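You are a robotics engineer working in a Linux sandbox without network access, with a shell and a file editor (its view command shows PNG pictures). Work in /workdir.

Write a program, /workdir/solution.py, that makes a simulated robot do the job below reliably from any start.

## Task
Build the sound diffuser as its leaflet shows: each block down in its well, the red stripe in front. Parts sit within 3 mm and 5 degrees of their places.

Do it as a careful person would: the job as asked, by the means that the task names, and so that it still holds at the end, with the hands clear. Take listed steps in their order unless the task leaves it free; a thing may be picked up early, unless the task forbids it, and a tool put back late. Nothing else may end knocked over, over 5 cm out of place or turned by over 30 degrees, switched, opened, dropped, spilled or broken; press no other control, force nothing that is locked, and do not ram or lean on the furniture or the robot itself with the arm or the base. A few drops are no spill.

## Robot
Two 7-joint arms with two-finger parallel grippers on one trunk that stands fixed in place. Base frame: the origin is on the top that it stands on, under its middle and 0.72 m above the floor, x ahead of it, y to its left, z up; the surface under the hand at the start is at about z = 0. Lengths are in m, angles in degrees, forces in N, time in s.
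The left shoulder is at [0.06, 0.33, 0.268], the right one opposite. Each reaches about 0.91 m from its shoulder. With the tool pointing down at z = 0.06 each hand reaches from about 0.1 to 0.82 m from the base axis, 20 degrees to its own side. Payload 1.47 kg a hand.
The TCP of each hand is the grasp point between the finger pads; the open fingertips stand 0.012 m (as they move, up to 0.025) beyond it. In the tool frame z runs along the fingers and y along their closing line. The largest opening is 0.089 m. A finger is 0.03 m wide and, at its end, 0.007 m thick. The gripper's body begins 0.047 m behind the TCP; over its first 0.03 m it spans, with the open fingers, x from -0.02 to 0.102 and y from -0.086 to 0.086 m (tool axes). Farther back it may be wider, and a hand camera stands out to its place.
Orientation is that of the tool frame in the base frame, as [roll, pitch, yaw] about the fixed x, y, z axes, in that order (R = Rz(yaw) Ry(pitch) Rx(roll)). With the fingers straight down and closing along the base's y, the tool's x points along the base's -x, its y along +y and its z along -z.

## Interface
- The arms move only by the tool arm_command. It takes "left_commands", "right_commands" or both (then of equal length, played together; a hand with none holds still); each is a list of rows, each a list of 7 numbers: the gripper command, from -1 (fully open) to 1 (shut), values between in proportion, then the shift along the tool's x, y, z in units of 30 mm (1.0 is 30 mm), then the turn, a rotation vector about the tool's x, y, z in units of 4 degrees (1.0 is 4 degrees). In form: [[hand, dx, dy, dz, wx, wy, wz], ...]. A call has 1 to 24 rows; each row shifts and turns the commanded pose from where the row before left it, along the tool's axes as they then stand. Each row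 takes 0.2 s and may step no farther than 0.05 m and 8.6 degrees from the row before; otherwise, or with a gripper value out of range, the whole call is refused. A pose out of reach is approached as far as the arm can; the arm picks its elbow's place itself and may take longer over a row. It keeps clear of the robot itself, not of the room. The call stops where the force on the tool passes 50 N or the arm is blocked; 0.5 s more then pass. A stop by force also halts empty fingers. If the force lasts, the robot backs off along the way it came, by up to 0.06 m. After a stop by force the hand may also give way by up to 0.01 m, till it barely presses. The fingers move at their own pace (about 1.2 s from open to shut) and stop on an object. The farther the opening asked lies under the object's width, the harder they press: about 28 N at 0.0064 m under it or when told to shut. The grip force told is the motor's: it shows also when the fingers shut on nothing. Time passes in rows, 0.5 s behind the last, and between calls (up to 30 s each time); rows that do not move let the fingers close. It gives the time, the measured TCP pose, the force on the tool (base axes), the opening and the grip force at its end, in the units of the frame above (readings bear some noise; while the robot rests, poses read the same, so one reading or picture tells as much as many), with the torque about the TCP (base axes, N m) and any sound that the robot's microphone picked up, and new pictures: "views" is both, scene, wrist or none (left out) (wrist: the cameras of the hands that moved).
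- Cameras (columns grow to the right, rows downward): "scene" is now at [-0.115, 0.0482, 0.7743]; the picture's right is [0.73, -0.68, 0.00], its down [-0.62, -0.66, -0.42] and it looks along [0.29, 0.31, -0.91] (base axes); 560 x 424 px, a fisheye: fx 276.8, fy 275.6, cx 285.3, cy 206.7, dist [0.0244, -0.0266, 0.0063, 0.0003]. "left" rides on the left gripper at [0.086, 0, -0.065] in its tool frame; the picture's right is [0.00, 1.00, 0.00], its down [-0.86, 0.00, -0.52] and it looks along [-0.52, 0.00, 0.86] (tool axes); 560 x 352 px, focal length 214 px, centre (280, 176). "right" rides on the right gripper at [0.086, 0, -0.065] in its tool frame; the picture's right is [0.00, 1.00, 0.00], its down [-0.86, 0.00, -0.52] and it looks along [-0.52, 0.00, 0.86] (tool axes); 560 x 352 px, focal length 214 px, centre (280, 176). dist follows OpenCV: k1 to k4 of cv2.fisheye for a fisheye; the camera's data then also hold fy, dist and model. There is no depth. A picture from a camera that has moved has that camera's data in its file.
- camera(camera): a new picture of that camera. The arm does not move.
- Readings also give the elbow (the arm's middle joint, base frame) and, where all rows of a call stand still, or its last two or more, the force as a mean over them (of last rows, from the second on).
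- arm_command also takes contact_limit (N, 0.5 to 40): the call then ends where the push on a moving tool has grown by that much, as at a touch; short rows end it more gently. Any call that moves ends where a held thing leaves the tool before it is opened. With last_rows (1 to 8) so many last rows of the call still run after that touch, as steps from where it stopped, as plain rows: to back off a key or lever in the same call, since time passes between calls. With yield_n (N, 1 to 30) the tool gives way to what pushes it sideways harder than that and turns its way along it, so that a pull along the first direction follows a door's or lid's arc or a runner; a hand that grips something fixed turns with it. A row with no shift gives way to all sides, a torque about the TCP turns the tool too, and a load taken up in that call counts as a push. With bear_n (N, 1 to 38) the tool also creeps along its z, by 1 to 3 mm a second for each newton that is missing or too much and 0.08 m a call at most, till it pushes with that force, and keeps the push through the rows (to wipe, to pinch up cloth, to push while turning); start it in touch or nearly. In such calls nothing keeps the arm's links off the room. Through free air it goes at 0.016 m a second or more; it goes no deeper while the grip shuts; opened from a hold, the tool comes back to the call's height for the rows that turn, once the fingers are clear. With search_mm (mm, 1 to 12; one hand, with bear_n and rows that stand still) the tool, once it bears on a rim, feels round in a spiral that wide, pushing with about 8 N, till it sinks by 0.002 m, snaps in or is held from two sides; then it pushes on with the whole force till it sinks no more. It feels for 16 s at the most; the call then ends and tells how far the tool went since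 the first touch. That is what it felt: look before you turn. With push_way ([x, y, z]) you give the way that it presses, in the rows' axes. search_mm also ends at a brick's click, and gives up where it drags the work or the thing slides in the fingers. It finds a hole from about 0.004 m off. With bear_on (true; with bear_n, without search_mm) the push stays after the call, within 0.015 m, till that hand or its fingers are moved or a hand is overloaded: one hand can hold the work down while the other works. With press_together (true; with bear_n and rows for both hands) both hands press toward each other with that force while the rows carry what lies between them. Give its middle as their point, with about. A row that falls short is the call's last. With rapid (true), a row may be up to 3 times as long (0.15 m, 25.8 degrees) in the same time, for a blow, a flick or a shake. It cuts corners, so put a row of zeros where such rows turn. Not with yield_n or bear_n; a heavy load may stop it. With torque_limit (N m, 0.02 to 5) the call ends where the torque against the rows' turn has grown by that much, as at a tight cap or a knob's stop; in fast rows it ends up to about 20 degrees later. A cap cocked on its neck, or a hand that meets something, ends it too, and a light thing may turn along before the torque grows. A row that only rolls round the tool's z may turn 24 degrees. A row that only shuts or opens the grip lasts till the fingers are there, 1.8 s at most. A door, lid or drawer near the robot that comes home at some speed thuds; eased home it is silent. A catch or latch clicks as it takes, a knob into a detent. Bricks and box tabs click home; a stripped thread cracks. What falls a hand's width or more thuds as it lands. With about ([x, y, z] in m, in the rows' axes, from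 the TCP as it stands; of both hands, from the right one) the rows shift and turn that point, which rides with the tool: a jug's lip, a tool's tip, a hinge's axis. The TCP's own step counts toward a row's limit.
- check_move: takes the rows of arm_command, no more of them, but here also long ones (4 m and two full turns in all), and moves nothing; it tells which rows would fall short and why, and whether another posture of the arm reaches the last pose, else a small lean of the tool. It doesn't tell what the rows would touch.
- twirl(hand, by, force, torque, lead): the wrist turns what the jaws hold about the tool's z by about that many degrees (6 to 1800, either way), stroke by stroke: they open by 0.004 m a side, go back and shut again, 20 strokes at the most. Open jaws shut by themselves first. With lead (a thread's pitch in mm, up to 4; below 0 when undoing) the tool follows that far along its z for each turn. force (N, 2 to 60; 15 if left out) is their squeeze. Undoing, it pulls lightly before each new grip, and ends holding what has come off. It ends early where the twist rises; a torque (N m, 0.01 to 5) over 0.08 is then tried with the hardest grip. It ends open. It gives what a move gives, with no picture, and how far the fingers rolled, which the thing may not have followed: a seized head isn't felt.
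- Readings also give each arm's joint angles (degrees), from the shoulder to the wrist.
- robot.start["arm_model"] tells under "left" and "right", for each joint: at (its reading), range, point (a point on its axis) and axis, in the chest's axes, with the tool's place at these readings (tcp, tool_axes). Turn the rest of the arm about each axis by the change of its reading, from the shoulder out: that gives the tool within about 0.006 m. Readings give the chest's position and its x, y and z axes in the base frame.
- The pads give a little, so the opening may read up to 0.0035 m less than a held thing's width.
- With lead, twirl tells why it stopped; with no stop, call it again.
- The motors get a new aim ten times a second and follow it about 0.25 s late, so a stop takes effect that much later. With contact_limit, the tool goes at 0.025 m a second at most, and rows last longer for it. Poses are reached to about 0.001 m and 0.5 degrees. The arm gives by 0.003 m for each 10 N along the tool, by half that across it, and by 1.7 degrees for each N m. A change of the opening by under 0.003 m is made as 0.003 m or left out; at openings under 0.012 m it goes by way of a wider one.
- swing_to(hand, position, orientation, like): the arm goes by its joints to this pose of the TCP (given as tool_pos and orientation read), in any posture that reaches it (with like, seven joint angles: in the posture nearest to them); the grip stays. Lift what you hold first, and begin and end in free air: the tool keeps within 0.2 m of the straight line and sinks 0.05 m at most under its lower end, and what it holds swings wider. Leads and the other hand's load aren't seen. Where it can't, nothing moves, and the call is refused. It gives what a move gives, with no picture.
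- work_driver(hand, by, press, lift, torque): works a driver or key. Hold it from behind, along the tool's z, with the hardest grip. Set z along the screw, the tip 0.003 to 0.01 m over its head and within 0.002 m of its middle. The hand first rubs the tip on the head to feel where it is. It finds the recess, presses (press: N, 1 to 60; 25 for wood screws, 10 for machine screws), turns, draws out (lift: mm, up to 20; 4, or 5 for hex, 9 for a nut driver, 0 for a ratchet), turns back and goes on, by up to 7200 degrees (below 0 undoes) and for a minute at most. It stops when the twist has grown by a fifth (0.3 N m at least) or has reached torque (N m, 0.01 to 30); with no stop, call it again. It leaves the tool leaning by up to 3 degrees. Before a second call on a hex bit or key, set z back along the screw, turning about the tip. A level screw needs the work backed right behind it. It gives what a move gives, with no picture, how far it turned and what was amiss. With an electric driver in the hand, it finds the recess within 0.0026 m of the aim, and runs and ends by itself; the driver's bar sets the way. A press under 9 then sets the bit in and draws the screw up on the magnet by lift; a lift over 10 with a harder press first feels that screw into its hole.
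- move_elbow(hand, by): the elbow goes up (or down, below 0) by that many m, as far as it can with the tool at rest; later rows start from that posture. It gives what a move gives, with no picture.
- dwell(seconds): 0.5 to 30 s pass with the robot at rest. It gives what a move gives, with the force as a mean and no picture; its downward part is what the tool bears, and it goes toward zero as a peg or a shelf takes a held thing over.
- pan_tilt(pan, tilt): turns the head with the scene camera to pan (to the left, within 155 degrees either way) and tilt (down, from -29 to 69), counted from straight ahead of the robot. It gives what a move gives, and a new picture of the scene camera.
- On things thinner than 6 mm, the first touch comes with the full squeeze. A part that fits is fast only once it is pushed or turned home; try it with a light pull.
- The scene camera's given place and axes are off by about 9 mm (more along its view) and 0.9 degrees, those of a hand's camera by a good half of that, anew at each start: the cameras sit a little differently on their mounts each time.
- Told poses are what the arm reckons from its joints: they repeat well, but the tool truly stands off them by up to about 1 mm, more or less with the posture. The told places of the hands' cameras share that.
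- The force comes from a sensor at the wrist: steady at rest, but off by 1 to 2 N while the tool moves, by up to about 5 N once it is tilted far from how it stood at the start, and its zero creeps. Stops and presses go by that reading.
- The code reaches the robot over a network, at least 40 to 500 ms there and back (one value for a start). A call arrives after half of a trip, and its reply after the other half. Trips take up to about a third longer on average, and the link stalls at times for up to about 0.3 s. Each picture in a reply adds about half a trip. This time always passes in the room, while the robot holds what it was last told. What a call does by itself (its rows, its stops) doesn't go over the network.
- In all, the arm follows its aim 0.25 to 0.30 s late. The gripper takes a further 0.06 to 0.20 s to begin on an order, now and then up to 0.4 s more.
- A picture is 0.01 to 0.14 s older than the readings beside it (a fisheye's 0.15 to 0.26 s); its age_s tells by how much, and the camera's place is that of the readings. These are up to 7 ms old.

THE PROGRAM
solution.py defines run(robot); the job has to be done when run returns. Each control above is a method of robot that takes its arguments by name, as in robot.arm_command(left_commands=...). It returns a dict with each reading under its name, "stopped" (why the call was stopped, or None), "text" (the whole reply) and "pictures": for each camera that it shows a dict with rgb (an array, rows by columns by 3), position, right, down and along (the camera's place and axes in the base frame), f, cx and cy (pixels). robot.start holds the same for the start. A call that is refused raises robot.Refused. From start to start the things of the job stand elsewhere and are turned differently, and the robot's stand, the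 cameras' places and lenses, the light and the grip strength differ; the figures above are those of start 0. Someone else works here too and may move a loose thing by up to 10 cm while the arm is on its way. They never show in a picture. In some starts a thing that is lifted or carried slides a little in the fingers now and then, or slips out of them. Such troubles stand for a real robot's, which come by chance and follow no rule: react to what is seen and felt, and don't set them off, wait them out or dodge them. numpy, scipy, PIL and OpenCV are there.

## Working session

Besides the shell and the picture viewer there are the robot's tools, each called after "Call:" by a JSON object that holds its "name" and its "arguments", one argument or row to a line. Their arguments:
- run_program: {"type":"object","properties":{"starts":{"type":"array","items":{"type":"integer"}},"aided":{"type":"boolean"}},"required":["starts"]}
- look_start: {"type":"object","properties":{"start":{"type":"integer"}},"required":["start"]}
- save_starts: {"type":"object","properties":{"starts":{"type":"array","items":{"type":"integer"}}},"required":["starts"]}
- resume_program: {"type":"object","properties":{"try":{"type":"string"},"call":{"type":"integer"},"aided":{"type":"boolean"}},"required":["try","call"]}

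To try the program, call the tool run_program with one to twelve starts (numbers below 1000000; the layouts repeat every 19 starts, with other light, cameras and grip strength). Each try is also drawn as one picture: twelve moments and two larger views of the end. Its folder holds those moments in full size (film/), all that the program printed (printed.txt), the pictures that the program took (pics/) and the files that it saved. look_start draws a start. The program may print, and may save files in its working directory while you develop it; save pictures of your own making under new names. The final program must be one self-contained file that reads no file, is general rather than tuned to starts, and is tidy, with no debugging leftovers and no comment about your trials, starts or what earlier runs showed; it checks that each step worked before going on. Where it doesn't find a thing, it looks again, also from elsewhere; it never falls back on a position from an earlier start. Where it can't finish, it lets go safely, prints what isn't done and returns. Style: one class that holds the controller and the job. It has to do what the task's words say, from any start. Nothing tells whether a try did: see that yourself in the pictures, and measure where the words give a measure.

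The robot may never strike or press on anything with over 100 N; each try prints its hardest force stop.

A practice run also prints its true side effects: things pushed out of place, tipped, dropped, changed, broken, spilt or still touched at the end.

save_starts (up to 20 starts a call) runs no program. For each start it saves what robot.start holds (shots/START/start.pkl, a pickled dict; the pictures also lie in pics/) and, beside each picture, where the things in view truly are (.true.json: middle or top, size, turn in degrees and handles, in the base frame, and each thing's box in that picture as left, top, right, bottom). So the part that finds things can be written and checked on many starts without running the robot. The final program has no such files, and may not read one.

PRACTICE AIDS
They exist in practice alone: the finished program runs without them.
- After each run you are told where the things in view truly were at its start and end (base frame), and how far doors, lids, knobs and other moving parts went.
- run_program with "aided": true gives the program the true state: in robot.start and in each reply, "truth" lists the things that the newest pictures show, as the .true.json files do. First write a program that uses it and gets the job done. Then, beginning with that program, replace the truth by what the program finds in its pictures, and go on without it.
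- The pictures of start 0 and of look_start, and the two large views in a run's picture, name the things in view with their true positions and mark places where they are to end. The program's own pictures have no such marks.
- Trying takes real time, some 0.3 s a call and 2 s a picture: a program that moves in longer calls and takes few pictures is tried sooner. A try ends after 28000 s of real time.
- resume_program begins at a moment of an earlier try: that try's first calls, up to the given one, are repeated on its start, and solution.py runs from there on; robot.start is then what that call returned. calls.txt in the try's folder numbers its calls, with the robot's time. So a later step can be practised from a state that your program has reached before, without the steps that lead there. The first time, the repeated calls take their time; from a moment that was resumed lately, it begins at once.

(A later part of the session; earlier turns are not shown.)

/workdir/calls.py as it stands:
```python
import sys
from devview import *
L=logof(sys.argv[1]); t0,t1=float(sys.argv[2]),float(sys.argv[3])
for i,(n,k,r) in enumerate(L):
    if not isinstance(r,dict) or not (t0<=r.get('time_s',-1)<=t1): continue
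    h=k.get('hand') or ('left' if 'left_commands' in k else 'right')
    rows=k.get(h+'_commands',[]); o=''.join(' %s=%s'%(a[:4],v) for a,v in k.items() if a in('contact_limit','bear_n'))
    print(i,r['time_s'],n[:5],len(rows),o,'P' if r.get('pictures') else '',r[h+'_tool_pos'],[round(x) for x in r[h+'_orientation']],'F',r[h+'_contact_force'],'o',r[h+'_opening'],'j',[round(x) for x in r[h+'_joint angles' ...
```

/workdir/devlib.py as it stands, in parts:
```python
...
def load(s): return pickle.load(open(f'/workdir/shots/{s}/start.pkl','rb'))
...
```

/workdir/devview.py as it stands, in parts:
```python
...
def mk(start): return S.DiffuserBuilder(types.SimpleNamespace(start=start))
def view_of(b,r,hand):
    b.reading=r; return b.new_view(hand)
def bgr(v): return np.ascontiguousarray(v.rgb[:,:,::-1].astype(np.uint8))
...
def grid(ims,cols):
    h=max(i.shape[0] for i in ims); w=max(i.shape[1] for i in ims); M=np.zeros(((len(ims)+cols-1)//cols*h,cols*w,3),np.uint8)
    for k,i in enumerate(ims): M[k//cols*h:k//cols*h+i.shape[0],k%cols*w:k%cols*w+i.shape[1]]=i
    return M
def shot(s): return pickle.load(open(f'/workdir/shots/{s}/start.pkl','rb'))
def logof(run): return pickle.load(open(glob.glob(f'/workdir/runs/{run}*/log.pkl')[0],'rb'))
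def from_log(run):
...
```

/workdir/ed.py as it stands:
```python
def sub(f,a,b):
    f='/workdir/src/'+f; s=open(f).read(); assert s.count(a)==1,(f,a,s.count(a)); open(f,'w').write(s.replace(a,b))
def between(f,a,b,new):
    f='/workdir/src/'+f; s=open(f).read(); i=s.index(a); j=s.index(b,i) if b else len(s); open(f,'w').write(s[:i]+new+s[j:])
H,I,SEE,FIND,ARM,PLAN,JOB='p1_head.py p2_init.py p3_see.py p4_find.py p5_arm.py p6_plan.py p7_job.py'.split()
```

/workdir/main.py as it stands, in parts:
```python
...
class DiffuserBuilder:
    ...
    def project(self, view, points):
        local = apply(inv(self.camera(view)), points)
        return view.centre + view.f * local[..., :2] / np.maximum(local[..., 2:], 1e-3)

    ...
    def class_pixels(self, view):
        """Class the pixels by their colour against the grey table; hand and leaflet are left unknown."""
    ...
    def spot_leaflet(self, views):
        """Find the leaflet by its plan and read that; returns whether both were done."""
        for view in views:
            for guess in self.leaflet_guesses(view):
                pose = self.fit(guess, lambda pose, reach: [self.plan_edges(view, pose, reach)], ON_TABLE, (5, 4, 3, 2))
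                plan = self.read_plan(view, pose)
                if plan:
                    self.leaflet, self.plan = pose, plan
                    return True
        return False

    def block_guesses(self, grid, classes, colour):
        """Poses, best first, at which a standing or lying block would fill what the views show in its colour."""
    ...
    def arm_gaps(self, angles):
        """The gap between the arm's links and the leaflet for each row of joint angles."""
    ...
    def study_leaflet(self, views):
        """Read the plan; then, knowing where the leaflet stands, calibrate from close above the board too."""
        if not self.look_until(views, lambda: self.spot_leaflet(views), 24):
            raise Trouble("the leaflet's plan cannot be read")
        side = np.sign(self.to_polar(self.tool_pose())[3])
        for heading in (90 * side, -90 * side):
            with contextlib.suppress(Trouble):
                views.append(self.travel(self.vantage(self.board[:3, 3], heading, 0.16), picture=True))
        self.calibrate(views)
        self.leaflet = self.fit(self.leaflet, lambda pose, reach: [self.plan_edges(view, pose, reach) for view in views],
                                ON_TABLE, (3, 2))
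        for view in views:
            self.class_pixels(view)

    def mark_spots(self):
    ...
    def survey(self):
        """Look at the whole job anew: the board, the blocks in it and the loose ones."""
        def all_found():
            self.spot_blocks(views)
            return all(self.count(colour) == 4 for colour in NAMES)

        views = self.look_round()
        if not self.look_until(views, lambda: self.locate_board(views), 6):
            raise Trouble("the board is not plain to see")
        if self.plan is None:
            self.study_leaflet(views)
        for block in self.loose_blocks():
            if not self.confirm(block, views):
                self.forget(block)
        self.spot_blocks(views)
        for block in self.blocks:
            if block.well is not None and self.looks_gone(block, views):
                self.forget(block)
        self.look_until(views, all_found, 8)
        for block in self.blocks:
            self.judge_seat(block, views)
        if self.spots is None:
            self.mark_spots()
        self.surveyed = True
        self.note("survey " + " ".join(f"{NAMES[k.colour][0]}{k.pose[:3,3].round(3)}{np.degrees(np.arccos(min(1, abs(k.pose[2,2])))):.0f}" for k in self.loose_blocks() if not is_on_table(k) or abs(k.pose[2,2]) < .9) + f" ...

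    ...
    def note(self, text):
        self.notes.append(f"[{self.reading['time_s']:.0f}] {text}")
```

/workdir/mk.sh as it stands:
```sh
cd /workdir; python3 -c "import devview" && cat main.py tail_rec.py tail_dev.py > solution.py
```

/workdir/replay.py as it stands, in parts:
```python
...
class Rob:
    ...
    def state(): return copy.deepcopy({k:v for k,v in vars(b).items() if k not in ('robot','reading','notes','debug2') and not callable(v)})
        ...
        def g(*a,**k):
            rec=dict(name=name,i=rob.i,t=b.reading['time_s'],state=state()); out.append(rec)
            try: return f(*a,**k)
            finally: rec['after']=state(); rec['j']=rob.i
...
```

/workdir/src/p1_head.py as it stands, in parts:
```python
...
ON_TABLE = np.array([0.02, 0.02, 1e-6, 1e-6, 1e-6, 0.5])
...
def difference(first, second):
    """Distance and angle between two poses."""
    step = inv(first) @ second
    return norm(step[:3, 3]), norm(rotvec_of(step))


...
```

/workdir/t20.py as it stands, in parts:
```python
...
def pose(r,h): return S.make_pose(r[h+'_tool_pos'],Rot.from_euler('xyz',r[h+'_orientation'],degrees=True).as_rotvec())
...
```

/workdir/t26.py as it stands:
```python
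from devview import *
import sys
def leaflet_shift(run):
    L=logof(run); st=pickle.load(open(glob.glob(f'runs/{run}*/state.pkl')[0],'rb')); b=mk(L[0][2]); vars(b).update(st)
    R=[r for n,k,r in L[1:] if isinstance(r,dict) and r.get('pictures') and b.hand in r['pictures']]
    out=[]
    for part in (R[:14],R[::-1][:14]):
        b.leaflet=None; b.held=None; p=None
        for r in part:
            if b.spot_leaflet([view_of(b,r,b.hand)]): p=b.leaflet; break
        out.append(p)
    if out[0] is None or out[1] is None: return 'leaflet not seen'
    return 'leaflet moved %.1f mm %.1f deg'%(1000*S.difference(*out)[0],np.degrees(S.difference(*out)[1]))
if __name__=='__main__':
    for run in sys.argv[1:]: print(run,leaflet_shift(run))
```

```bash
cd /workdir && python3 - <<'E'
from ed import *
sub(FIND,'''        """Find the leaflet by its plan and read that; returns whether both were done."""''','''        """Find the leaflet by its plan and read that, or note that it has moved; returns whether it was found."""''')
sub(FIND,'''                if plan:
                    self.leaflet, self.plan = pose, plan
                    return True
''','''                if plan:
                    if self.leaflet is None or difference(self.leaflet, pose)[0] > 0.008:
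                        self.note(f"LEAFLET {pose[:2, 3].round(3)}")
                        self.leaflet, self.plan = pose, self.plan or plan
                    return True
''')
sub(JOB,'''                                ON_TABLE, (3, 2))
        for view in views:
            self.class_pixels(view)
''','''                                ON_TABLE, (3, 2))
''')
sub(JOB,'''            self.study_leaflet(views)
''','''            self.study_leaflet(views)
        else:
            self.spot_leaflet(views)
        for view in views:
            self.class_pixels(view)
''')
E
bash mk.sh; python3 calls.py 016_start5 655 668 200; python3 - <<'E'
from devview import *
L=logof('016_start0'); b=mk(L[0][2])
for i in range(1,len(L)):
    r=L[i][2]
    if isinstance(r,dict) and 615<r.get('time_s',0)<623 and r.get('pictures'): print(i,r['time_s'])
E
```

```text
229 658.5 arm_c 24   [0.552, 0.2762, 0.1416] [-171, -34, 19] F [0.3, 0.0, -0.3] o 0.0639 j [-79, -79, 88, 135, 80, 49, -11] 
230 660.6 arm_c 6  P [0.5547, 0.227, 0.1437] [-180, -40, 29] F [0.4, 0.1, -0.4] o 0.0639 j [-73, -76, 92, 135, 78, 40, 4] 
232 666.3 arm_c 7  cont=5.0  [0.5543, 0.2259, 0.0412] [180, -40, 30] F [0.9, 0.3, 0.1] o 0.0639 j [-77, -81, 107, 132, 93, 32, 2] stopped in row 7 (left hand): the force on the tool changed by as much as was asked; the commanded pose now lies on the row's line, as far along as the tool got
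233 667.5 arm_c 3   [0.5529, 0.2258, 0.145] [180, -40, 30] F [0.3, 0.1, -0.5] o 0.0639 j [-72, -76, 91, 135, 78, 40, 6] 
213 621.2
```

Call:
{"name": "run_program", "arguments": {
  "starts": [5,1,2,3],
  "aided": true
}}

```text
start 5: the program ran to its end; ended at 617 s after 307 calls; force stops 0; side effects: none; picture: runs/017_start5/film.png
truly, at the start (base frame, m): diffuser board middle [0.505, 0.386, 0.019], turned 83.0 degrees; white diffuser block middle [0.576, 0.227, 0.015], turned 102.0 degrees; white diffuser block middle [0.575, 0.569, 0.015], turned 29.0 degrees; white diffuser block middle [0.588, 0.144, 0.015], turned 86.0 degrees; white diffuser block middle [0.69, 0.685, 0.015], turned 100.0 degrees; yellow diffuser block middle [0.493, 0.229, 0.026], turned -116.0 degrees; yellow diffuser block middle [0.671, 0.492, 0.026], turned 110.0 degrees; yellow diffuser block middle [0.401, 0.233, 0.026], turned 104.0 degrees; yellow diffuser block middle [0.488, 0.563, 0.026], turned 93.0 degrees; brown diffuser block middle [0.507, 0.151, 0.037], turned 105.0 degrees; brown diffuser block middle [0.425, 0.552, 0.037], turned 76.0 degrees; brown diffuser block middle [0.649, 0.165, 0.037], turned 91.0 degrees; brown diffuser block middle [0.496, 0.629, 0.037], turned 72.0 degrees; teal diffuser block middle [0.415, 0.162, 0.048], turned 81.0 degrees; teal diffuser block middle [0.471, 0.02, 0.048], turned 103.0 degrees; teal diffuser block middle [0.409, 0.621, 0.048], turned 79.0 degrees
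truly, at the end (base frame, m): diffuser board middle [0.505, 0.386, 0.019], turned 83.0 degrees; white diffuser block middle [0.455, 0.415, 0.041], turned 83.0 degrees; white diffuser block middle [0.493, 0.365, 0.041], turned -8.0 degrees; white diffuser block middle [0.531, 0.316, 0.041], turned 173.0 degrees; white diffuser block middle [0.591, 0.442, 0.041], turned -7.0 degrees; yellow diffuser block middle [0.58, 0.355, 0.052], turned -97.0 degrees; yellow diffuser block middle [0.504, 0.453, 0.052], turned -7.0 degrees; yellow diffuser block middle [0.443, 0.327, 0.052], turned 82.0 degrees; yellow diffuser block middle [0.542, 0.404, 0.052], turned 83.0 degrees; brown diffuser block middle [0.461, 0.458, 0.063], turned 82.0 degrees; brown diffuser block middle [0.586, 0.398, 0.063], turned 83.0 degrees; brown diffuser block middle [0.537, 0.36, 0.063], turned 173.0 degrees; brown diffuser block middle [0.487, 0.322, 0.063], turned 83.0 degrees; teal diffuser block middle [0.548, 0.447, 0.074], turned 82.0 degrees; teal diffuser block middle [0.498, 0.41, 0.074], turned 83.0 degrees; teal diffuser block middle [0.575, 0.311, 0.074], turned 83.0 degrees
Done: all 16 blocks are down in their wells.
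cpu 42

start 1: the program ran to its end; ended at 834 s after 390 calls; force stops 0; side effects: none; picture: runs/017_start1/film.png
truly, at the start (base frame, m): diffuser board middle [0.467, 0.388, 0.019], turned 94.0 degrees; white diffuser block middle [0.696, 0.326, 0.015], turned 84.0 degrees; white diffuser block middle [0.603, 0.591, 0.015], turned 64.0 degrees; white diffuser block middle [0.644, 0.177, 0.015], turned -102.0 degrees; white diffuser block middle [0.703, 0.625, 0.015], turned 124.0 degrees; yellow diffuser block middle [0.475, 0.229, 0.026], turned 88.0 degrees; yellow diffuser block middle [0.669, 0.455, 0.026], turned 108.0 degrees; yellow diffuser block middle [0.394, 0.237, 0.026], turned 95.0 degrees; yellow diffuser block middle [0.439, 0.543, 0.026], turned 80.0 degrees; brown diffuser block middle [0.488, 0.159, 0.037], turned 82.0 degrees; brown diffuser block middle [0.375, 0.554, 0.037], turned 91.0 degrees; brown diffuser block middle [0.64, 0.058, 0.037], turned 72.0 degrees; brown diffuser block middle [0.49, 0.628, 0.037], turned 81.0 degrees; teal diffuser block middle [0.408, 0.136, 0.048], turned -20.0 degrees; teal diffuser block middle [0.493, 0.08, 0.048], turned 74.0 degrees; teal diffuser block middle [0.413, 0.615, 0.048], turned 100.0 degrees
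truly, at the end (base frame, m): 
Trying again: the fingers did not close on the block.
Trying again: stopped in row 4 (left hand): the held thing left the tool; the commanded pose is now the measured one.
Done: all 16 blocks are down in their wells.
cpu 45

start 2: the program ran to its end; ended at 686 s after 340 calls; force stops 0; side effects: none; picture: runs/017_start2/film.png
truly, at the start (base frame, m): diffuser board middle [0.52, 0.382, 0.019], turned 88.0 degrees; white diffuser block middle [0.616, 0.226, 0.015], turned 107.0 degrees; white diffuser block middle [0.575, 0.613, 0.015], turned 177.0 degrees; white diffuser block middle [0.614, 0.141, 0.015], turned 127.0 degrees; white diffuser block middle [0.593, 0.696, 0.015], turned 52.0 degrees; yellow diffuser block middle [0.513, 0.214, 0.026], turned 93.0 degrees; yellow diffuser block middle [0.654, 0.528, 0.026], turned 110.0 degrees; yellow diffuser block middle [0.443, 0.206, 0.026], turned 104.0 degrees; yellow diffuser block middle [0.514, 0.533, 0.026], turned 86.0 degrees; brown diffuser block middle [0.481, 0.139, 0.037], turned 87.0 degrees; brown diffuser block middle [0.424, 0.549, 0.037], turned 84.0 degrees; brown diffuser block middle [0.656, 0.054, 0.037], turned 82.0 degrees; brown diffuser block middle [0.499, 0.621, 0.037], turned 93.0 degrees; teal diffuser block middle [0.364, 0.154, 0.048], turned -48.0 degrees; teal diffuser block middle [0.51, 0.045, 0.048], turned 94.0 degrees; teal diffuser block middle [0.432, 0.607, 0.048], turned 91.0 degrees
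truly, at the end (base frame, m): diffuser board middle [0.52, 0.382, 0.019], turned 88.0 degrees; white diffuser block middle [0.599, 0.445, 0.041], turned 88.0 degrees; white diffuser block middle [0.552, 0.314, 0.041], turned -92.0 degrees; white diffuser block middle [0.467, 0.405, 0.041], turned 179.0 degrees; white diffuser block middle [0.509, 0.36, 0.041], turned 89.0 degrees; yellow diffuser block middle [0.464, 0.317, 0.052], turned 178.0 degrees; yellow diffuser block middle [0.555, 0.402, 0.052], turned 89.0 degrees; yellow diffuser block middle [0.512, 0.448, 0.052], turned 88.0 degrees; yellow diffuser block middle [0.597, 0.357, 0.052], turned 89.0 degrees; brown diffuser block middle [0.508, 0.316, 0.063], turned 178.0 degrees; brown diffuser block middle [0.468, 0.449, 0.063], turned -2.0 degrees; brown diffuser block middle [0.553, 0.359, 0.063], turned 178.0 degrees; brown diffuser block middle [0.599, 0.401, 0.063], turned -2.0 degrees; teal diffuser block middle [0.51, 0.404, 0.074], turned 178.0 degrees; teal diffuser block middle [0.556, 0.446, 0.074], turned -1.0 degrees; teal diffuser block middle [0.596, 0.313, 0.074], turned 88.0 degrees
Trying again: stopped in row 5 (left hand): the held thing left the tool; the commanded pose is now the measured one.
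Done: all 16 blocks are down in their wells.
cpu 41

start 3: the program ran to its end; ended at 663 s after 344 calls; force stops 0; side effects: none; picture: runs/017_start3/film.png
truly, at the start (base frame, m): diffuser board middle [0.477, 0.369, 0.019], turned 86.0 degrees; white diffuser block middle [0.652, 0.26, 0.015], turned 70.0 degrees; white diffuser block middle [0.453, 0.528, 0.015], turned 80.0 degrees; white diffuser block middle [0.566, 0.151, 0.015], turned 105.0 degrees; white diffuser block middle [0.69, 0.584, 0.015], turned 123.0 degrees; yellow diffuser block middle [0.485, 0.218, 0.026], turned 81.0 degrees; yellow diffuser block middle [0.661, 0.413, 0.026], turned 6.0 degrees; yellow diffuser block middle [0.416, 0.223, 0.026], turned 89.0 degrees; yellow diffuser block middle [0.548, 0.538, 0.026], turned 48.0 degrees; brown diffuser block middle [0.475, 0.152, 0.037], turned 97.0 degrees; brown diffuser block middle [0.377, 0.537, 0.037], turned 95.0 degrees; brown diffuser block middle [0.645, 0.081, 0.037], turned 53.0 degrees; brown diffuser block middle [0.488, 0.635, 0.037], turned 79.0 degrees; teal diffuser block middle [0.4, 0.151, 0.048], turned 18.0 degrees; teal diffuser block middle [0.499, 0.081, 0.048], turned 57.0 degrees; teal diffuser block middle [0.394, 0.647, 0.048], turned 110.0 degrees
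truly, at the end (base frame, m): diffuser board middle [0.477, 0.369, 0.019], turned 86.0 degrees; white diffuser block middle [0.56, 0.429, 0.041], turned -5.0 degrees; white diffuser block middle [0.425, 0.395, 0.041], turned 85.0 degrees; white diffuser block middle [0.506, 0.3, 0.041], turned 176.0 degrees; white diffuser block middle [0.465, 0.347, 0.041], turned 85.0 degrees; yellow diffuser block middle [0.554, 0.34, 0.052], turned 86.0 degrees; yellow diffuser block middle [0.513, 0.388, 0.052], turned -94.0 degrees; yellow diffuser block middle [0.418, 0.307, 0.052], turned 85.0 degrees; yellow diffuser block middle [0.472, 0.435, 0.052], turned -5.0 degrees; brown diffuser block middle [0.509, 0.344, 0.063], turned 176.0 degrees; brown diffuser block middle [0.428, 0.438, 0.063], turned 85.0 degrees; brown diffuser block middle [0.557, 0.384, 0.063], turned -5.0 degrees; brown diffuser block middle [0.462, 0.303, 0.063], turned 86.0 degrees; teal diffuser block middle [0.422, 0.351, 0.074], turned 85.0 degrees; teal diffuser block middle [0.469, 0.392, 0.074], turned -5.0 degrees; teal diffuser block middle [0.516, 0.432, 0.074], turned -95.0 degrees
Done: all 16 blocks are down in their wells.
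cpu 38
```

```bash
cd /workdir && cat > summ.py <<'E'
from devview import *
import sys,re
from t26 import leaflet_shift
for run in sys.argv[1:]:
  for d in sorted(glob.glob(f'runs/{run}*')):
    name=d.split('/')[1]
    if not glob.glob(d+'/log.pkl'): continue
    L=pickle.load(open(d+'/log.pkl','rb')); st=pickle.load(open(d+'/state.pkl','rb')); b=mk(L[0][2]); vars(b).update(st)
    N=open(d+'/notes.txt').read().split('\n')
    R=[r for n,k,r in L[1:] if isinstance(r,dict) and b.hand+'_joint angles' in r]
    J=np.array([r[b.hand+'_joint angles'] for r in R]); g=b.arm_gaps(np.radians(J))
    sw=[n for n in N if 'swing' in n]
    print(name,'t',R[-1]['time_s'],'swings',len(sw),'max twist',np.abs(J[2:,2]).max(),'min gap %.4f at t=%.0f'%(g.min(),R[g.argmin()]['time_s']),J[g.argmin()].round(0),leaflet_shift(name+'/'[:0]),'setdowns',sum('set down' in n for n in N),'retries',sum(bool(re.search(r'push \(., .\) [2-9]',n)) for n in N))
    for n in [n for n in N if re.search('TROUBLE|SCENE|NO SWING|reach|spot|survey [a-z]',n)]+[n for n in N if 'LEAFLET' in n][1:]: print('    ',n[:170])
E
sed -i "s#glob.glob(f'/workdir/runs/{run}\*/log.pkl')\[0\]#(glob.glob(f'/workdir/runs/{run}/log.pkl')+glob.glob(f'/workdir/runs/{run}*/log.pkl'))[0]#" devview.py; sed -i "s#glob.glob(f'runs/{run}\*/state.pkl')\[0\]#glob.glob(f'runs/{run}/state.pkl')[0]#" t26.py; python3 summ.py 017; grep swing runs/017_start5/notes.txt | head -30
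```

```text
017_start1 t 833.6 swings 26 max twist 26.7 min gap 0.0033 at t=188 [-24.  54.  -1.  68.  -0.  51.  11.] leaflet moved 1.9 mm 0.5 deg setdowns 1 retries 1
     [188] TROUBLE the fingers did not close on the block
     [668] TROUBLE stopped in row 4 (left hand): the held thing left the tool; the commanded pose is now the measured one
     [712] survey t[0.378 0.088 0.02 ]90 views 6 count 16
017_start2 t 686.3 swings 15 max twist 33.3 min gap 0.0101 at t=624 [-41.  53.  -7.  69.  38.  98.  35.] leaflet moved 2.8 mm 0.1 deg setdowns 1 retries 0
     [445] TROUBLE stopped in row 5 (left hand): the held thing left the tool; the commanded pose is now the measured one
     [488] survey t[0.429 0.15  0.02 ]90 views 6 count 16
017_start3 t 662.8 swings 27 max twist 27.2 min gap 0.0003 at t=173 [-21.  54.  -1.  67.   1.  58.  11.] leaflet moved 0.2 mm 0.0 deg setdowns 1 retries 0
     [550] SCENE [('white', (1, 2), array([0.47, 0.35]))]
017_start5 t 616.7 swings 15 max twist 25.5 min gap 0.0077 at t=160 [-29.  53.  -3.  73.  10.  42. -27.] leaflet moved 1.6 mm 0.0 deg setdowns 1 retries 1
[11] swing [-50 -16  23 118   6  76 151] [-23 -14   0 118   0  76 138] 1.3 s None
[32] swing [  3  11  21  91  -4  79 -67] [ 20  10   2  91   0  79 -70] 1.5 s None
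[150] swing [ -7  16  -8 114   6  45 -20] [-14  16   0 115   3  45 -18] 1.1 s None
[185] swing [ -35   25   21  101    4   61 -115] [ -18   24    1  100   14   62 -121] 1.2 s None
[337] swing [-15  10  21 122  -5  49  61] [  4  10   1 122   0  49  58] 1.3 s None
[365] swing [-15  11 -14 120   4  50 -46] [-28  10  -1 120   0  50 -43] 1.1 s None
[425] swing [-16  34  -8  84   5  62  65] [-20  34  -3  84   2  62  67] 1.0 s None
[455] swing [  2  -7  22 139   3  48 -71] [ 24  -6   0 139   0  48 -68] 1.3 s None
[518] swing [  5  -5 -23 135  -3  50   9] [-10  -5  -8 135  -2  50   7] 1.3 s None
[521] swing [-20   1 -17 127   0  53  35] [-20   1 -17 127   0  53  35] 1.2 s None
[523] swing [-21   2 -19 126   1  53  40] [-21   2 -19 126   1  53  40] 1.2 s None
[533] swing [-21  -3 -19 119  -1  64  40] [-37  -3  -2 119   0  64  40] 1.3 s None
[552] swing [ -6  14  26 113  -7  55  75] [ 17  13   0 113   0  54  70] 1.4 s None
[603] swing [  1  -3  -7 107  -1  76  45] [  1  -3  -7 107  -1  76  45] 1.2 s None
[606] swing [-13   8 -20  95   3  78  64] [-32   7   0  95   0  78  66] 1.3 s None
```

View /workdir/runs/017_start1/film.png

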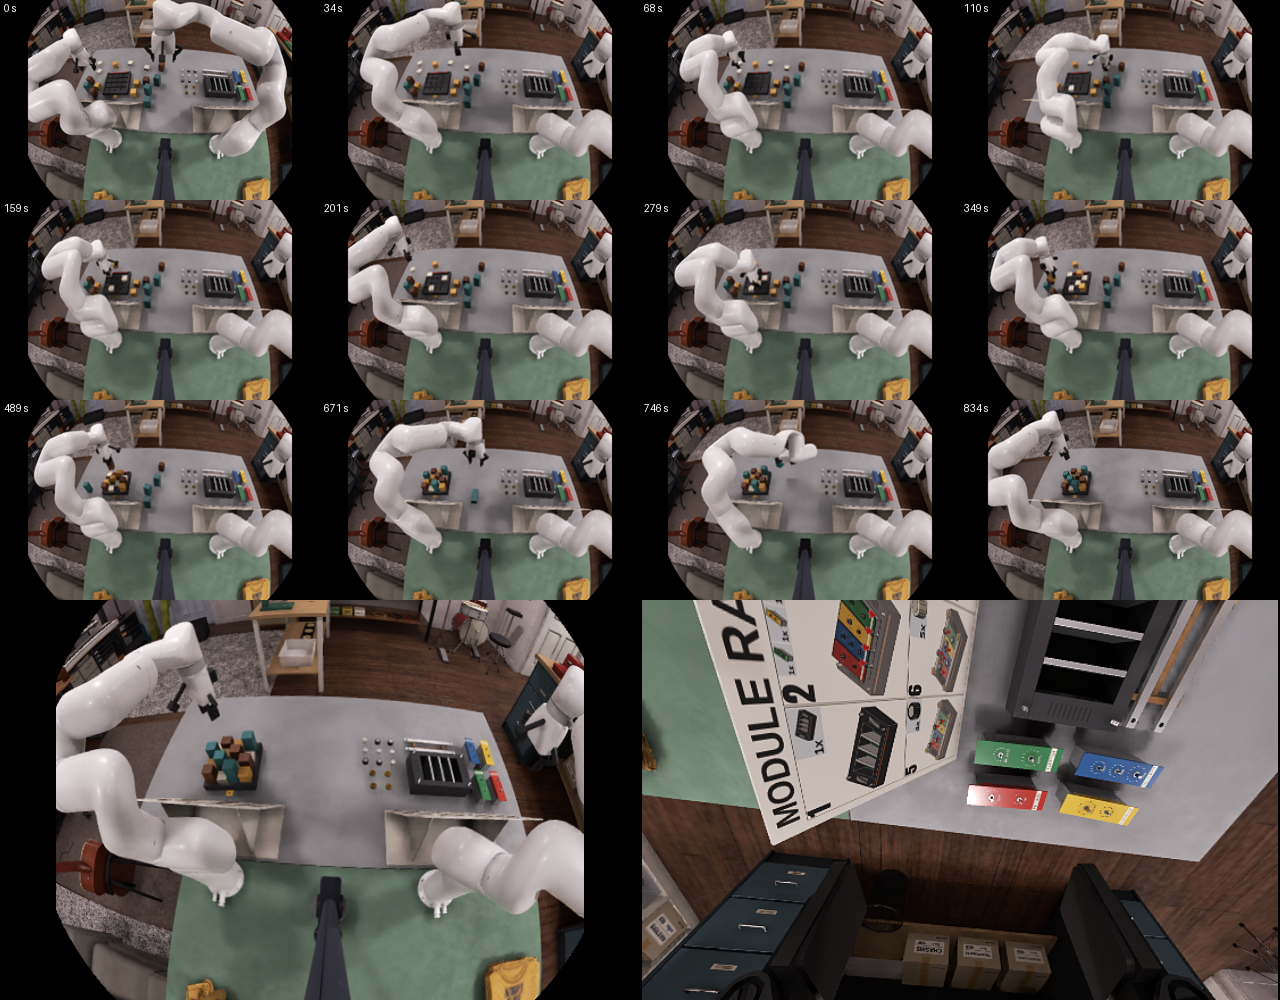

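```bash
cd /workdir && tail -32 runs/017_start1/notes.txt | cut -c1-150; python3 - <<'E'
from devview import *
ims=[]
for run in ('017_start1','016_start9','016_start6'):
    L=logof(run); R=[r for n,k,r in L[1:] if isinstance(r,dict) and r.get('pictures')]
    for i in (0,5): ims.append(np.asarray(list(R[i]['pictures'].values())[0]['rgb'])[:,:,::-1])
cv2.imwrite('tmp.png',grid([ims[i] for i in (0,2,4,1,3,5)],3))
L=logof('017_start1'); print([len(r.get('truth',[])) for n,k,r in L[-14:] if isinstance(r,dict)])
E
```

```text
[712] seated teal (1, 3) dz 0.7 share 0.76 n 120
[712] seated teal (0, 0) dz 0.8 share 0.89 n 185
[712] seated teal (3, 1) dz 0.7 share 0.89 n 189
[712] survey t[0.378 0.088 0.02 ]90 views 6 count 16
[729] take teal at [0.377  0.0884 0.02  ] moved 1.0 lean 30 heading 33 open 0.064 cost 0.55
[748] held [-0.5 -0.5  0. ] [0.1 0.4 0. ] share 0.88 fits 10
[755] set down at [0.559 0.209 0.048] high -0.2 lean 60
[762] take teal at [0.5587 0.2082 0.048 ] moved 0.4 lean 0 heading 75 open 0.064 cost -1.02
[776] held [-0.4  0.4  0.3] [0.  0.2 0. ] share 0.93 fits 10
[776] board [0.  0.6] [  0.86 293.     0.     0.  ]
[785] push (2, 2) 0 False high -0.1 off [0.5 0.1] F [-1.5, -0.5, 5.9] 
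[786] held [-0.3  0.2  0.6] [-0.   0.3  0. ] share 0.80 fits 5
[819] swing [-17   0 -17 103   0  76  66] [-17   0 -17 103   0  76  66] 2.3 s None
[822] swing [-19   2 -20 101   1  77  70] [-19   2 -20 101   1  77  70] 1.4 s None
[825] swing [-19   2 -20 101   1  77  70] [-19   2 -20 101   1  77  70] 1.6 s None
[830] seated white (2, 3) dz 1.1 share 0.99 n 71
[830] seated white (0, 1) dz 0.6 share 1.00 n 105
[830] seated white (3, 0) dz 0.8 share 0.98 n 89
[830] seated white (1, 2) dz 0.3 share 0.82 n 62
[830] seated yellow (0, 3) dz 0.3 share 0.97 n 89
[830] seated yellow (1, 0) dz 0.4 share 0.96 n 92
[830] seated yellow (3, 2) dz 0.3 share 0.93 n 119
[830] seated yellow (2, 1) dz 0.6 share 0.83 n 84
[830] seated brown (3, 3) dz 0.4 share 0.77 n 115
[830] seated brown (0, 2) dz 0.7 share 0.75 n 164
[830] seated brown (2, 0) dz 0.6 share 0.88 n 162
[830] seated brown (1, 1) dz 0.5 share 0.66 n 166
[830] seated teal (1, 3) dz 1.2 share 0.72 n 118
[830] seated teal (0, 0) dz 0.7 share 0.88 n 184
[830] seated teal (3, 1) dz 0.5 share 0.87 n 189
[830] seated teal (2, 2) dz 0.8 share 0.71 n 147
[830] survey  views 6 count 16
[0, 0, 0, 0, 0, 0, 0, 0, 0, 0, 0, 0, 0, 0]
```

View /workdir/tmp.png

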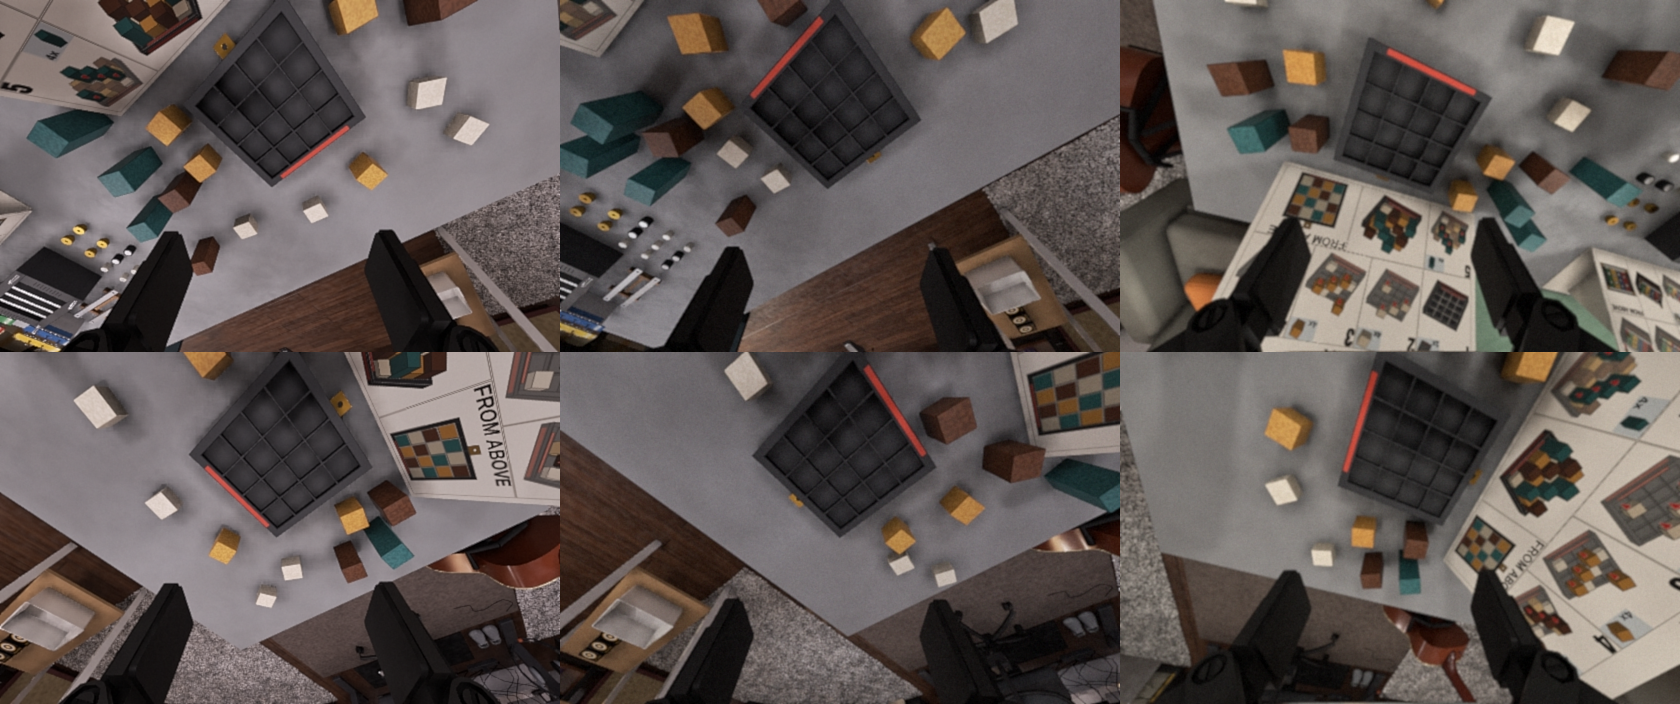

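```bash
cd /workdir && python3 - <<'E'
from devview import *
for run in ('017_start1','017_start2'):
    L=logof(run); last=None; o=[]
    for i,(n,k,r) in enumerate(L):
        if isinstance(r,dict):
            c=len(r.get('truth',[])) if 'truth' in r else None
            if c!=last: o.append((i,r.get('time_s'),c))
            last=c
    print(o[-25:])
L=logof('017_start1')
print(L[-1][2].keys()); print(L[-1][2]['text'][:1500])
E
ls runs/017_start1/pics | tail -5
```

```text
[(0, 0.0, 16), (354, 756.7, 0), (359, 768.0, 16), (368, 788.0, 0)]
[(0, 0.0, 16), (308, 623.9, 0), (313, 635.3, 16)]
dict_keys(['stopped', 'text', 'time_s', 'left_tool_pos', 'left_orientation', 'left_contact_force', 'left_mean force', 'left_torque', 'left_opening', 'left_grasp_force', 'left_joint angles', 'left_elbow', 'right_tool_pos', 'right_orientation', 'right_contact_force', 'right_mean force', 'right_torque', 'right_opening', 'right_grasp_force', 'right_joint angles', 'right_elbow', "left joints allow a turn about the tool's z of", 'chest position', 'chest axes', 'head pan, tilt', 'truth', 'pictures'])
time_s: 833.6
left_tool_pos: [0.4795, 0.389, 0.3096]
left_orientation: [180.0, 0.0, 142.8]
left_contact_force: [-0.5, -0.2, 0.0]
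left_mean force: [-0.22, -0.05, 0.14]
left_torque: [0.03, -0.09, 0.0]
left_opening: 0.0499
left_grasp_force: 0.0
left_joint angles: [-6.2, -10.8, -1.6, 115.0, -0.4, 75.8, 135.1]
left_elbow: [0.056, 0.3313, 0.566]
right_tool_pos: [0.3322, -0.5174, 0.3601]
right_orientation: [-179.9, -0.2, 98.3]
right_contact_force: [-0.1, -0.9, 0.2]
right_mean force: [-0.2, -0.76, 0.26]
right_torque: [0.15, -0.01, 0.0]
right_opening: 0.0888
right_grasp_force: 0.0
right_joint angles: [-31.0, -28.1, -2.6, 121.6, -1.1, 86.6, -131.5]
right_elbow: [-0.0199, -0.285, 0.5509]
left joints allow a turn about the tool's z of: [310.0, -40.0]
chest position: [-0.0, -0.0, 0.268]
chest axes: [[1.0, 0.0, 0.0], [0.0, 1.0, 0.0], [0.0, 0.0, 1.0]]
head pan, tilt: [4.0, 59.0]
431_left.png
436_left.json
436_left.png
441_left.json
441_left.png
```

```bash
cd /workdir && python3 - <<'E'
from devview import *
for run,idx in (('017_start1',(345,353,354,355,356,357,358,359,360,366,367,368)),('017_start2',(300,307,308,312,313,314,320,325))):
    L=logof(run)
    for i in idx:
        n,k,r=L[i]
        print(run,i,n,r.get('time_s'),r.get('left_opening'),bool(r.get('pictures')),len(r.get('truth',[])),[(t['centre'],t['yaw'],t['size']) for t in r.get('truth',[]) if 'teal' in t['name']])
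print(L[5][2]['truth'][:2])
E
```

```text
017_start1 345 check_move None None False 16 [([0.55, 0.327, 0.074], 94.0, [0.04, 0.04, 0.096]), ([0.378, 0.088, 0.02], 89.0, [0.04, 0.04, 0.096]), ([0.497, 0.456, 0.074], -86.0, [0.04, 0.04, 0.096])]
017_start1 353 arm_command 755.1 0.04 False 16 [([0.55, 0.327, 0.074], 94.0, [0.04, 0.04, 0.096]), ([0.559, 0.209, 0.048], 150.0, [0.04, 0.04, 0.096]), ([0.497, 0.456, 0.074], -86.0, [0.04, 0.04, 0.096])]
017_start1 354 arm_command 756.7 0.0643 False 0 []
017_start1 355 arm_command 759.5 0.0643 False 0 []
017_start1 356 arm_command 761.9 0.064 True 0 []
017_start1 357 check_move None None False 0 []
017_start1 358 arm_command 766.4 0.064 False 0 []
017_start1 359 arm_command 768.0 0.04 False 16 [([0.55, 0.327, 0.074], 94.0, [0.04, 0.04, 0.096]), ([0.558, 0.208, 0.048], 152.0, [0.04, 0.04, 0.096]), ([0.497, 0.456, 0.074], -86.0, [0.04, 0.04, 0.096])]
017_start1 360 arm_command 769.7 0.04 False 16 [([0.55, 0.327, 0.074], 94.0, [0.04, 0.04, 0.096]), ([0.558, 0.208, 0.19], 152.0, [0.04, 0.04, 0.096]), ([0.497, 0.456, 0.074], -86.0, [0.04, 0.04, 0.096])]
017_start1 366 arm_command 784.8 0.04 False 16 [([0.55, 0.327, 0.074], 94.0, [0.04, 0.04, 0.096]), ([0.456, 0.41, 0.074], 94.0, [0.04, 0.04, 0.096]), ([0.497, 0.456, 0.074], -86.0, [0.04, 0.04, 0.096])]
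017_start1 367 arm_command 785.9 0.04 True 16 [([0.55, 0.327, 0.074], 94.0, [0.04, 0.04, 0.096]), ([0.456, 0.41, 0.074], 94.0, [0.04, 0.04, 0.096]), ([0.497, 0.456, 0.074], -86.0, [0.04, 0.04, 0.096])]
017_start1 368 arm_command 788.0 0.0504 False 0 []
017_start2 300 arm_command 606.6 0.04 False 16 [([0.534, 0.308, 0.182], -153.0, [0.04, 0.04, 0.096]), ([0.556, 0.446, 0.074], -1.0, [0.04, 0.04, 0.096]), ([0.466, 0.361, 0.074], 88.0, [0.04, 0.04, 0.096])]
017_start2 307 arm_command 622.6 0.04 False 16 [([0.531, 0.582, 0.048], -90.0, [0.04, 0.04, 0.096]), ([0.556, 0.446, 0.074], -1.0, [0.04, 0.04, 0.096]), ([0.596, 0.313, 0.074], 88.0, [0.04, 0.04, 0.096])]
017_start2 308 arm_command 623.9 0.064 False 0 []
017_start2 312 arm_command 632.9 0.064 False 0 []
017_start2 313 arm_command 635.3 0.04 False 16 [([0.531, 0.583, 0.048], -89.0, [0.04, 0.04, 0.096]), ([0.556, 0.446, 0.074], -1.0, [0.04, 0.04, 0.096]), ([0.596, 0.313, 0.074], 88.0, [0.04, 0.04, 0.096])]
017_start2 314 arm_command 636.9 0.04 False 16 [([0.532, 0.582, 0.189], -89.0, [0.04, 0.04, 0.096]), ([0.556, 0.446, 0.074], -1.0, [0.04, 0.04, 0.096]), ([0.596, 0.313, 0.074], 88.0, [0.04, 0.04, 0.096])]
017_start2 320 arm_command 650.8 0.04 False 16 [([0.51, 0.404, 0.074], 178.0, [0.04, 0.04, 0.096]), ([0.556, 0.446, 0.074], -1.0, [0.04, 0.04, 0.096]), ([0.596, 0.313, 0.074], 88.0, [0.04, 0.04, 0.096])]
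017_start2 325 arm_command 659.2 0.0499 False 16 [([0.51, 0.404, 0.074], 178.0, [0.04, 0.04, 0.096]), ([0.556, 0.446, 0.074], -1.0, [0.04, 0.04, 0.096]), ([0.596, 0.313, 0.074], 88.0, [0.04, 0.04, 0.096])]
[{'name': 'diffuser board', 'centre': [0.52, 0.382, 0.019], 'size': [0.2, 0.224, 0.038], 'yaw': 88.0, 'tilt': 0, 'foot_top_z': [0.0, 0.038]}, {'name': 'white diffuser block', 'centre': [0.616, 0.226, 0.015], 'size': [0.04, 0.04, 0.03], 'yaw': 107.0, 'tilt': 0, 'foot_top_z': [0.0, 0.03]}]
```

```bash
cd /workdir && python3 - <<'E'
from devview import *
for run,idx in (('017_start1',(300,345,353,359,367)),('017_start2',(250,300,307,313,325,-1)),('016_start5',(-1,))):
    L=logof(run)
    for i in idx:
        n,k,r=L[i]
        print(run,i,r.get('time_s'),[(t['centre'],t['tilt']) for t in r.get('truth',[]) if t['tilt']>2 or 'teal' in t['name']])
E
cat start0/pics/000_scene.true.json 2>/dev/null | head -30; ls start0/pics shots/0 shots/0/pics
```

```text
017_start1 300 638.0 [([0.55, 0.327, 0.074], 0), ([0.493, 0.08, 0.048], 0), ([0.498, 0.455, 0.088], 0)]
017_start1 345 None [([0.55, 0.327, 0.074], 0), ([0.378, 0.088, 0.02], 90), ([0.497, 0.456, 0.074], 0)]
017_start1 353 755.1 [([0.55, 0.327, 0.074], 0), ([0.559, 0.209, 0.048], 180), ([0.497, 0.456, 0.074], 0)]
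017_start1 359 768.0 [([0.55, 0.327, 0.074], 0), ([0.558, 0.208, 0.048], 180), ([0.497, 0.456, 0.074], 0)]
017_start1 367 785.9 [([0.55, 0.327, 0.074], 0), ([0.456, 0.41, 0.074], 180), ([0.497, 0.456, 0.074], 0)]
017_start2 250 502.8 [([0.43, 0.15, 0.02], 90), ([0.51, 0.045, 0.048], 0), ([0.432, 0.607, 0.048], 0)]
017_start2 300 606.6 [([0.534, 0.308, 0.182], 113), ([0.556, 0.446, 0.074], 0), ([0.466, 0.361, 0.074], 0)]
017_start2 307 622.6 [([0.531, 0.582, 0.048], 179), ([0.556, 0.446, 0.074], 0), ([0.596, 0.313, 0.074], 0)]
017_start2 313 635.3 [([0.531, 0.583, 0.048], 180), ([0.556, 0.446, 0.074], 0), ([0.596, 0.313, 0.074], 0)]
017_start2 325 659.2 [([0.51, 0.404, 0.074], 180), ([0.556, 0.446, 0.074], 0), ([0.596, 0.313, 0.074], 0)]
017_start2 -1 686.3 [([0.51, 0.404, 0.074], 180), ([0.556, 0.446, 0.074], 0), ([0.596, 0.313, 0.074], 0)]
016_start5 -1 1076.3 [([0.571, 0.408, 0.052], 180), ([0.58, 0.452, 0.074], 0), ([0.596, 0.313, 0.074], 0), ([0.528, 0.418, 0.074], 0)]
shots/0:
pics
start.pkl

shots/0/pics:
000_left.json
000_left.png
000_left.true.json
000_right.json
000_right.png
000_right.true.json
000_scene.json
000_scene.png
000_scene.true.json

start0/pics:
000_left.json
000_left.png
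000_right.json
000_right.png
000_scene.json
000_scene.png
```

```bash
cd /workdir && python3 - <<'E'
from devview import *
ims=[]
def crop(run,t,p,half=45,k=5):
    L=logof(run); st=pickle.load(open(f'runs/{run}/state.pkl','rb')); b=mk(L[0][2]); vars(b).update(st)
    r=min([r for n,k_,r in L[1:] if isinstance(r,dict) and r.get('pictures')],key=lambda r:abs(r['time_s']-t))
    v=view_of(b,r,b.hand); u=b.project(v,np.array([p]))[0].astype(int)
    im=cv2.copyMakeBorder(bgr(v),200,200,200,200,0)[u[1]+200-half:u[1]+200+half,u[0]+200-half:u[0]+200+half]
    im=cv2.resize(np.clip(im*1.5,0,255).astype(np.uint8),(400,400),interpolation=cv2.INTER_CUBIC); cv2.putText(im,f'{run} {r["time_s"]}',(5,15),0,.5,(0,255,0),1); ims.append(im)
crop('017_start1',729,[.378,.088,.02],80)
crop('017_start1',762,[.559,.209,.07],90)
crop('017_start1',660,[.493,.08,.07],90)
crop('017_start2',630,[.531,.582,.07],90)
crop('017_start2',590,[.43,.15,.02],80)
crop('016_start5',817,[.519,.205,.04],70)
crop('016_start5',783,[.539,.205,.02],70)
crop('016_start5',386,[.493,.229,.04],70)
cv2.imwrite('tmp.png',grid(ims,4))
E
```

```text
(no output)
```

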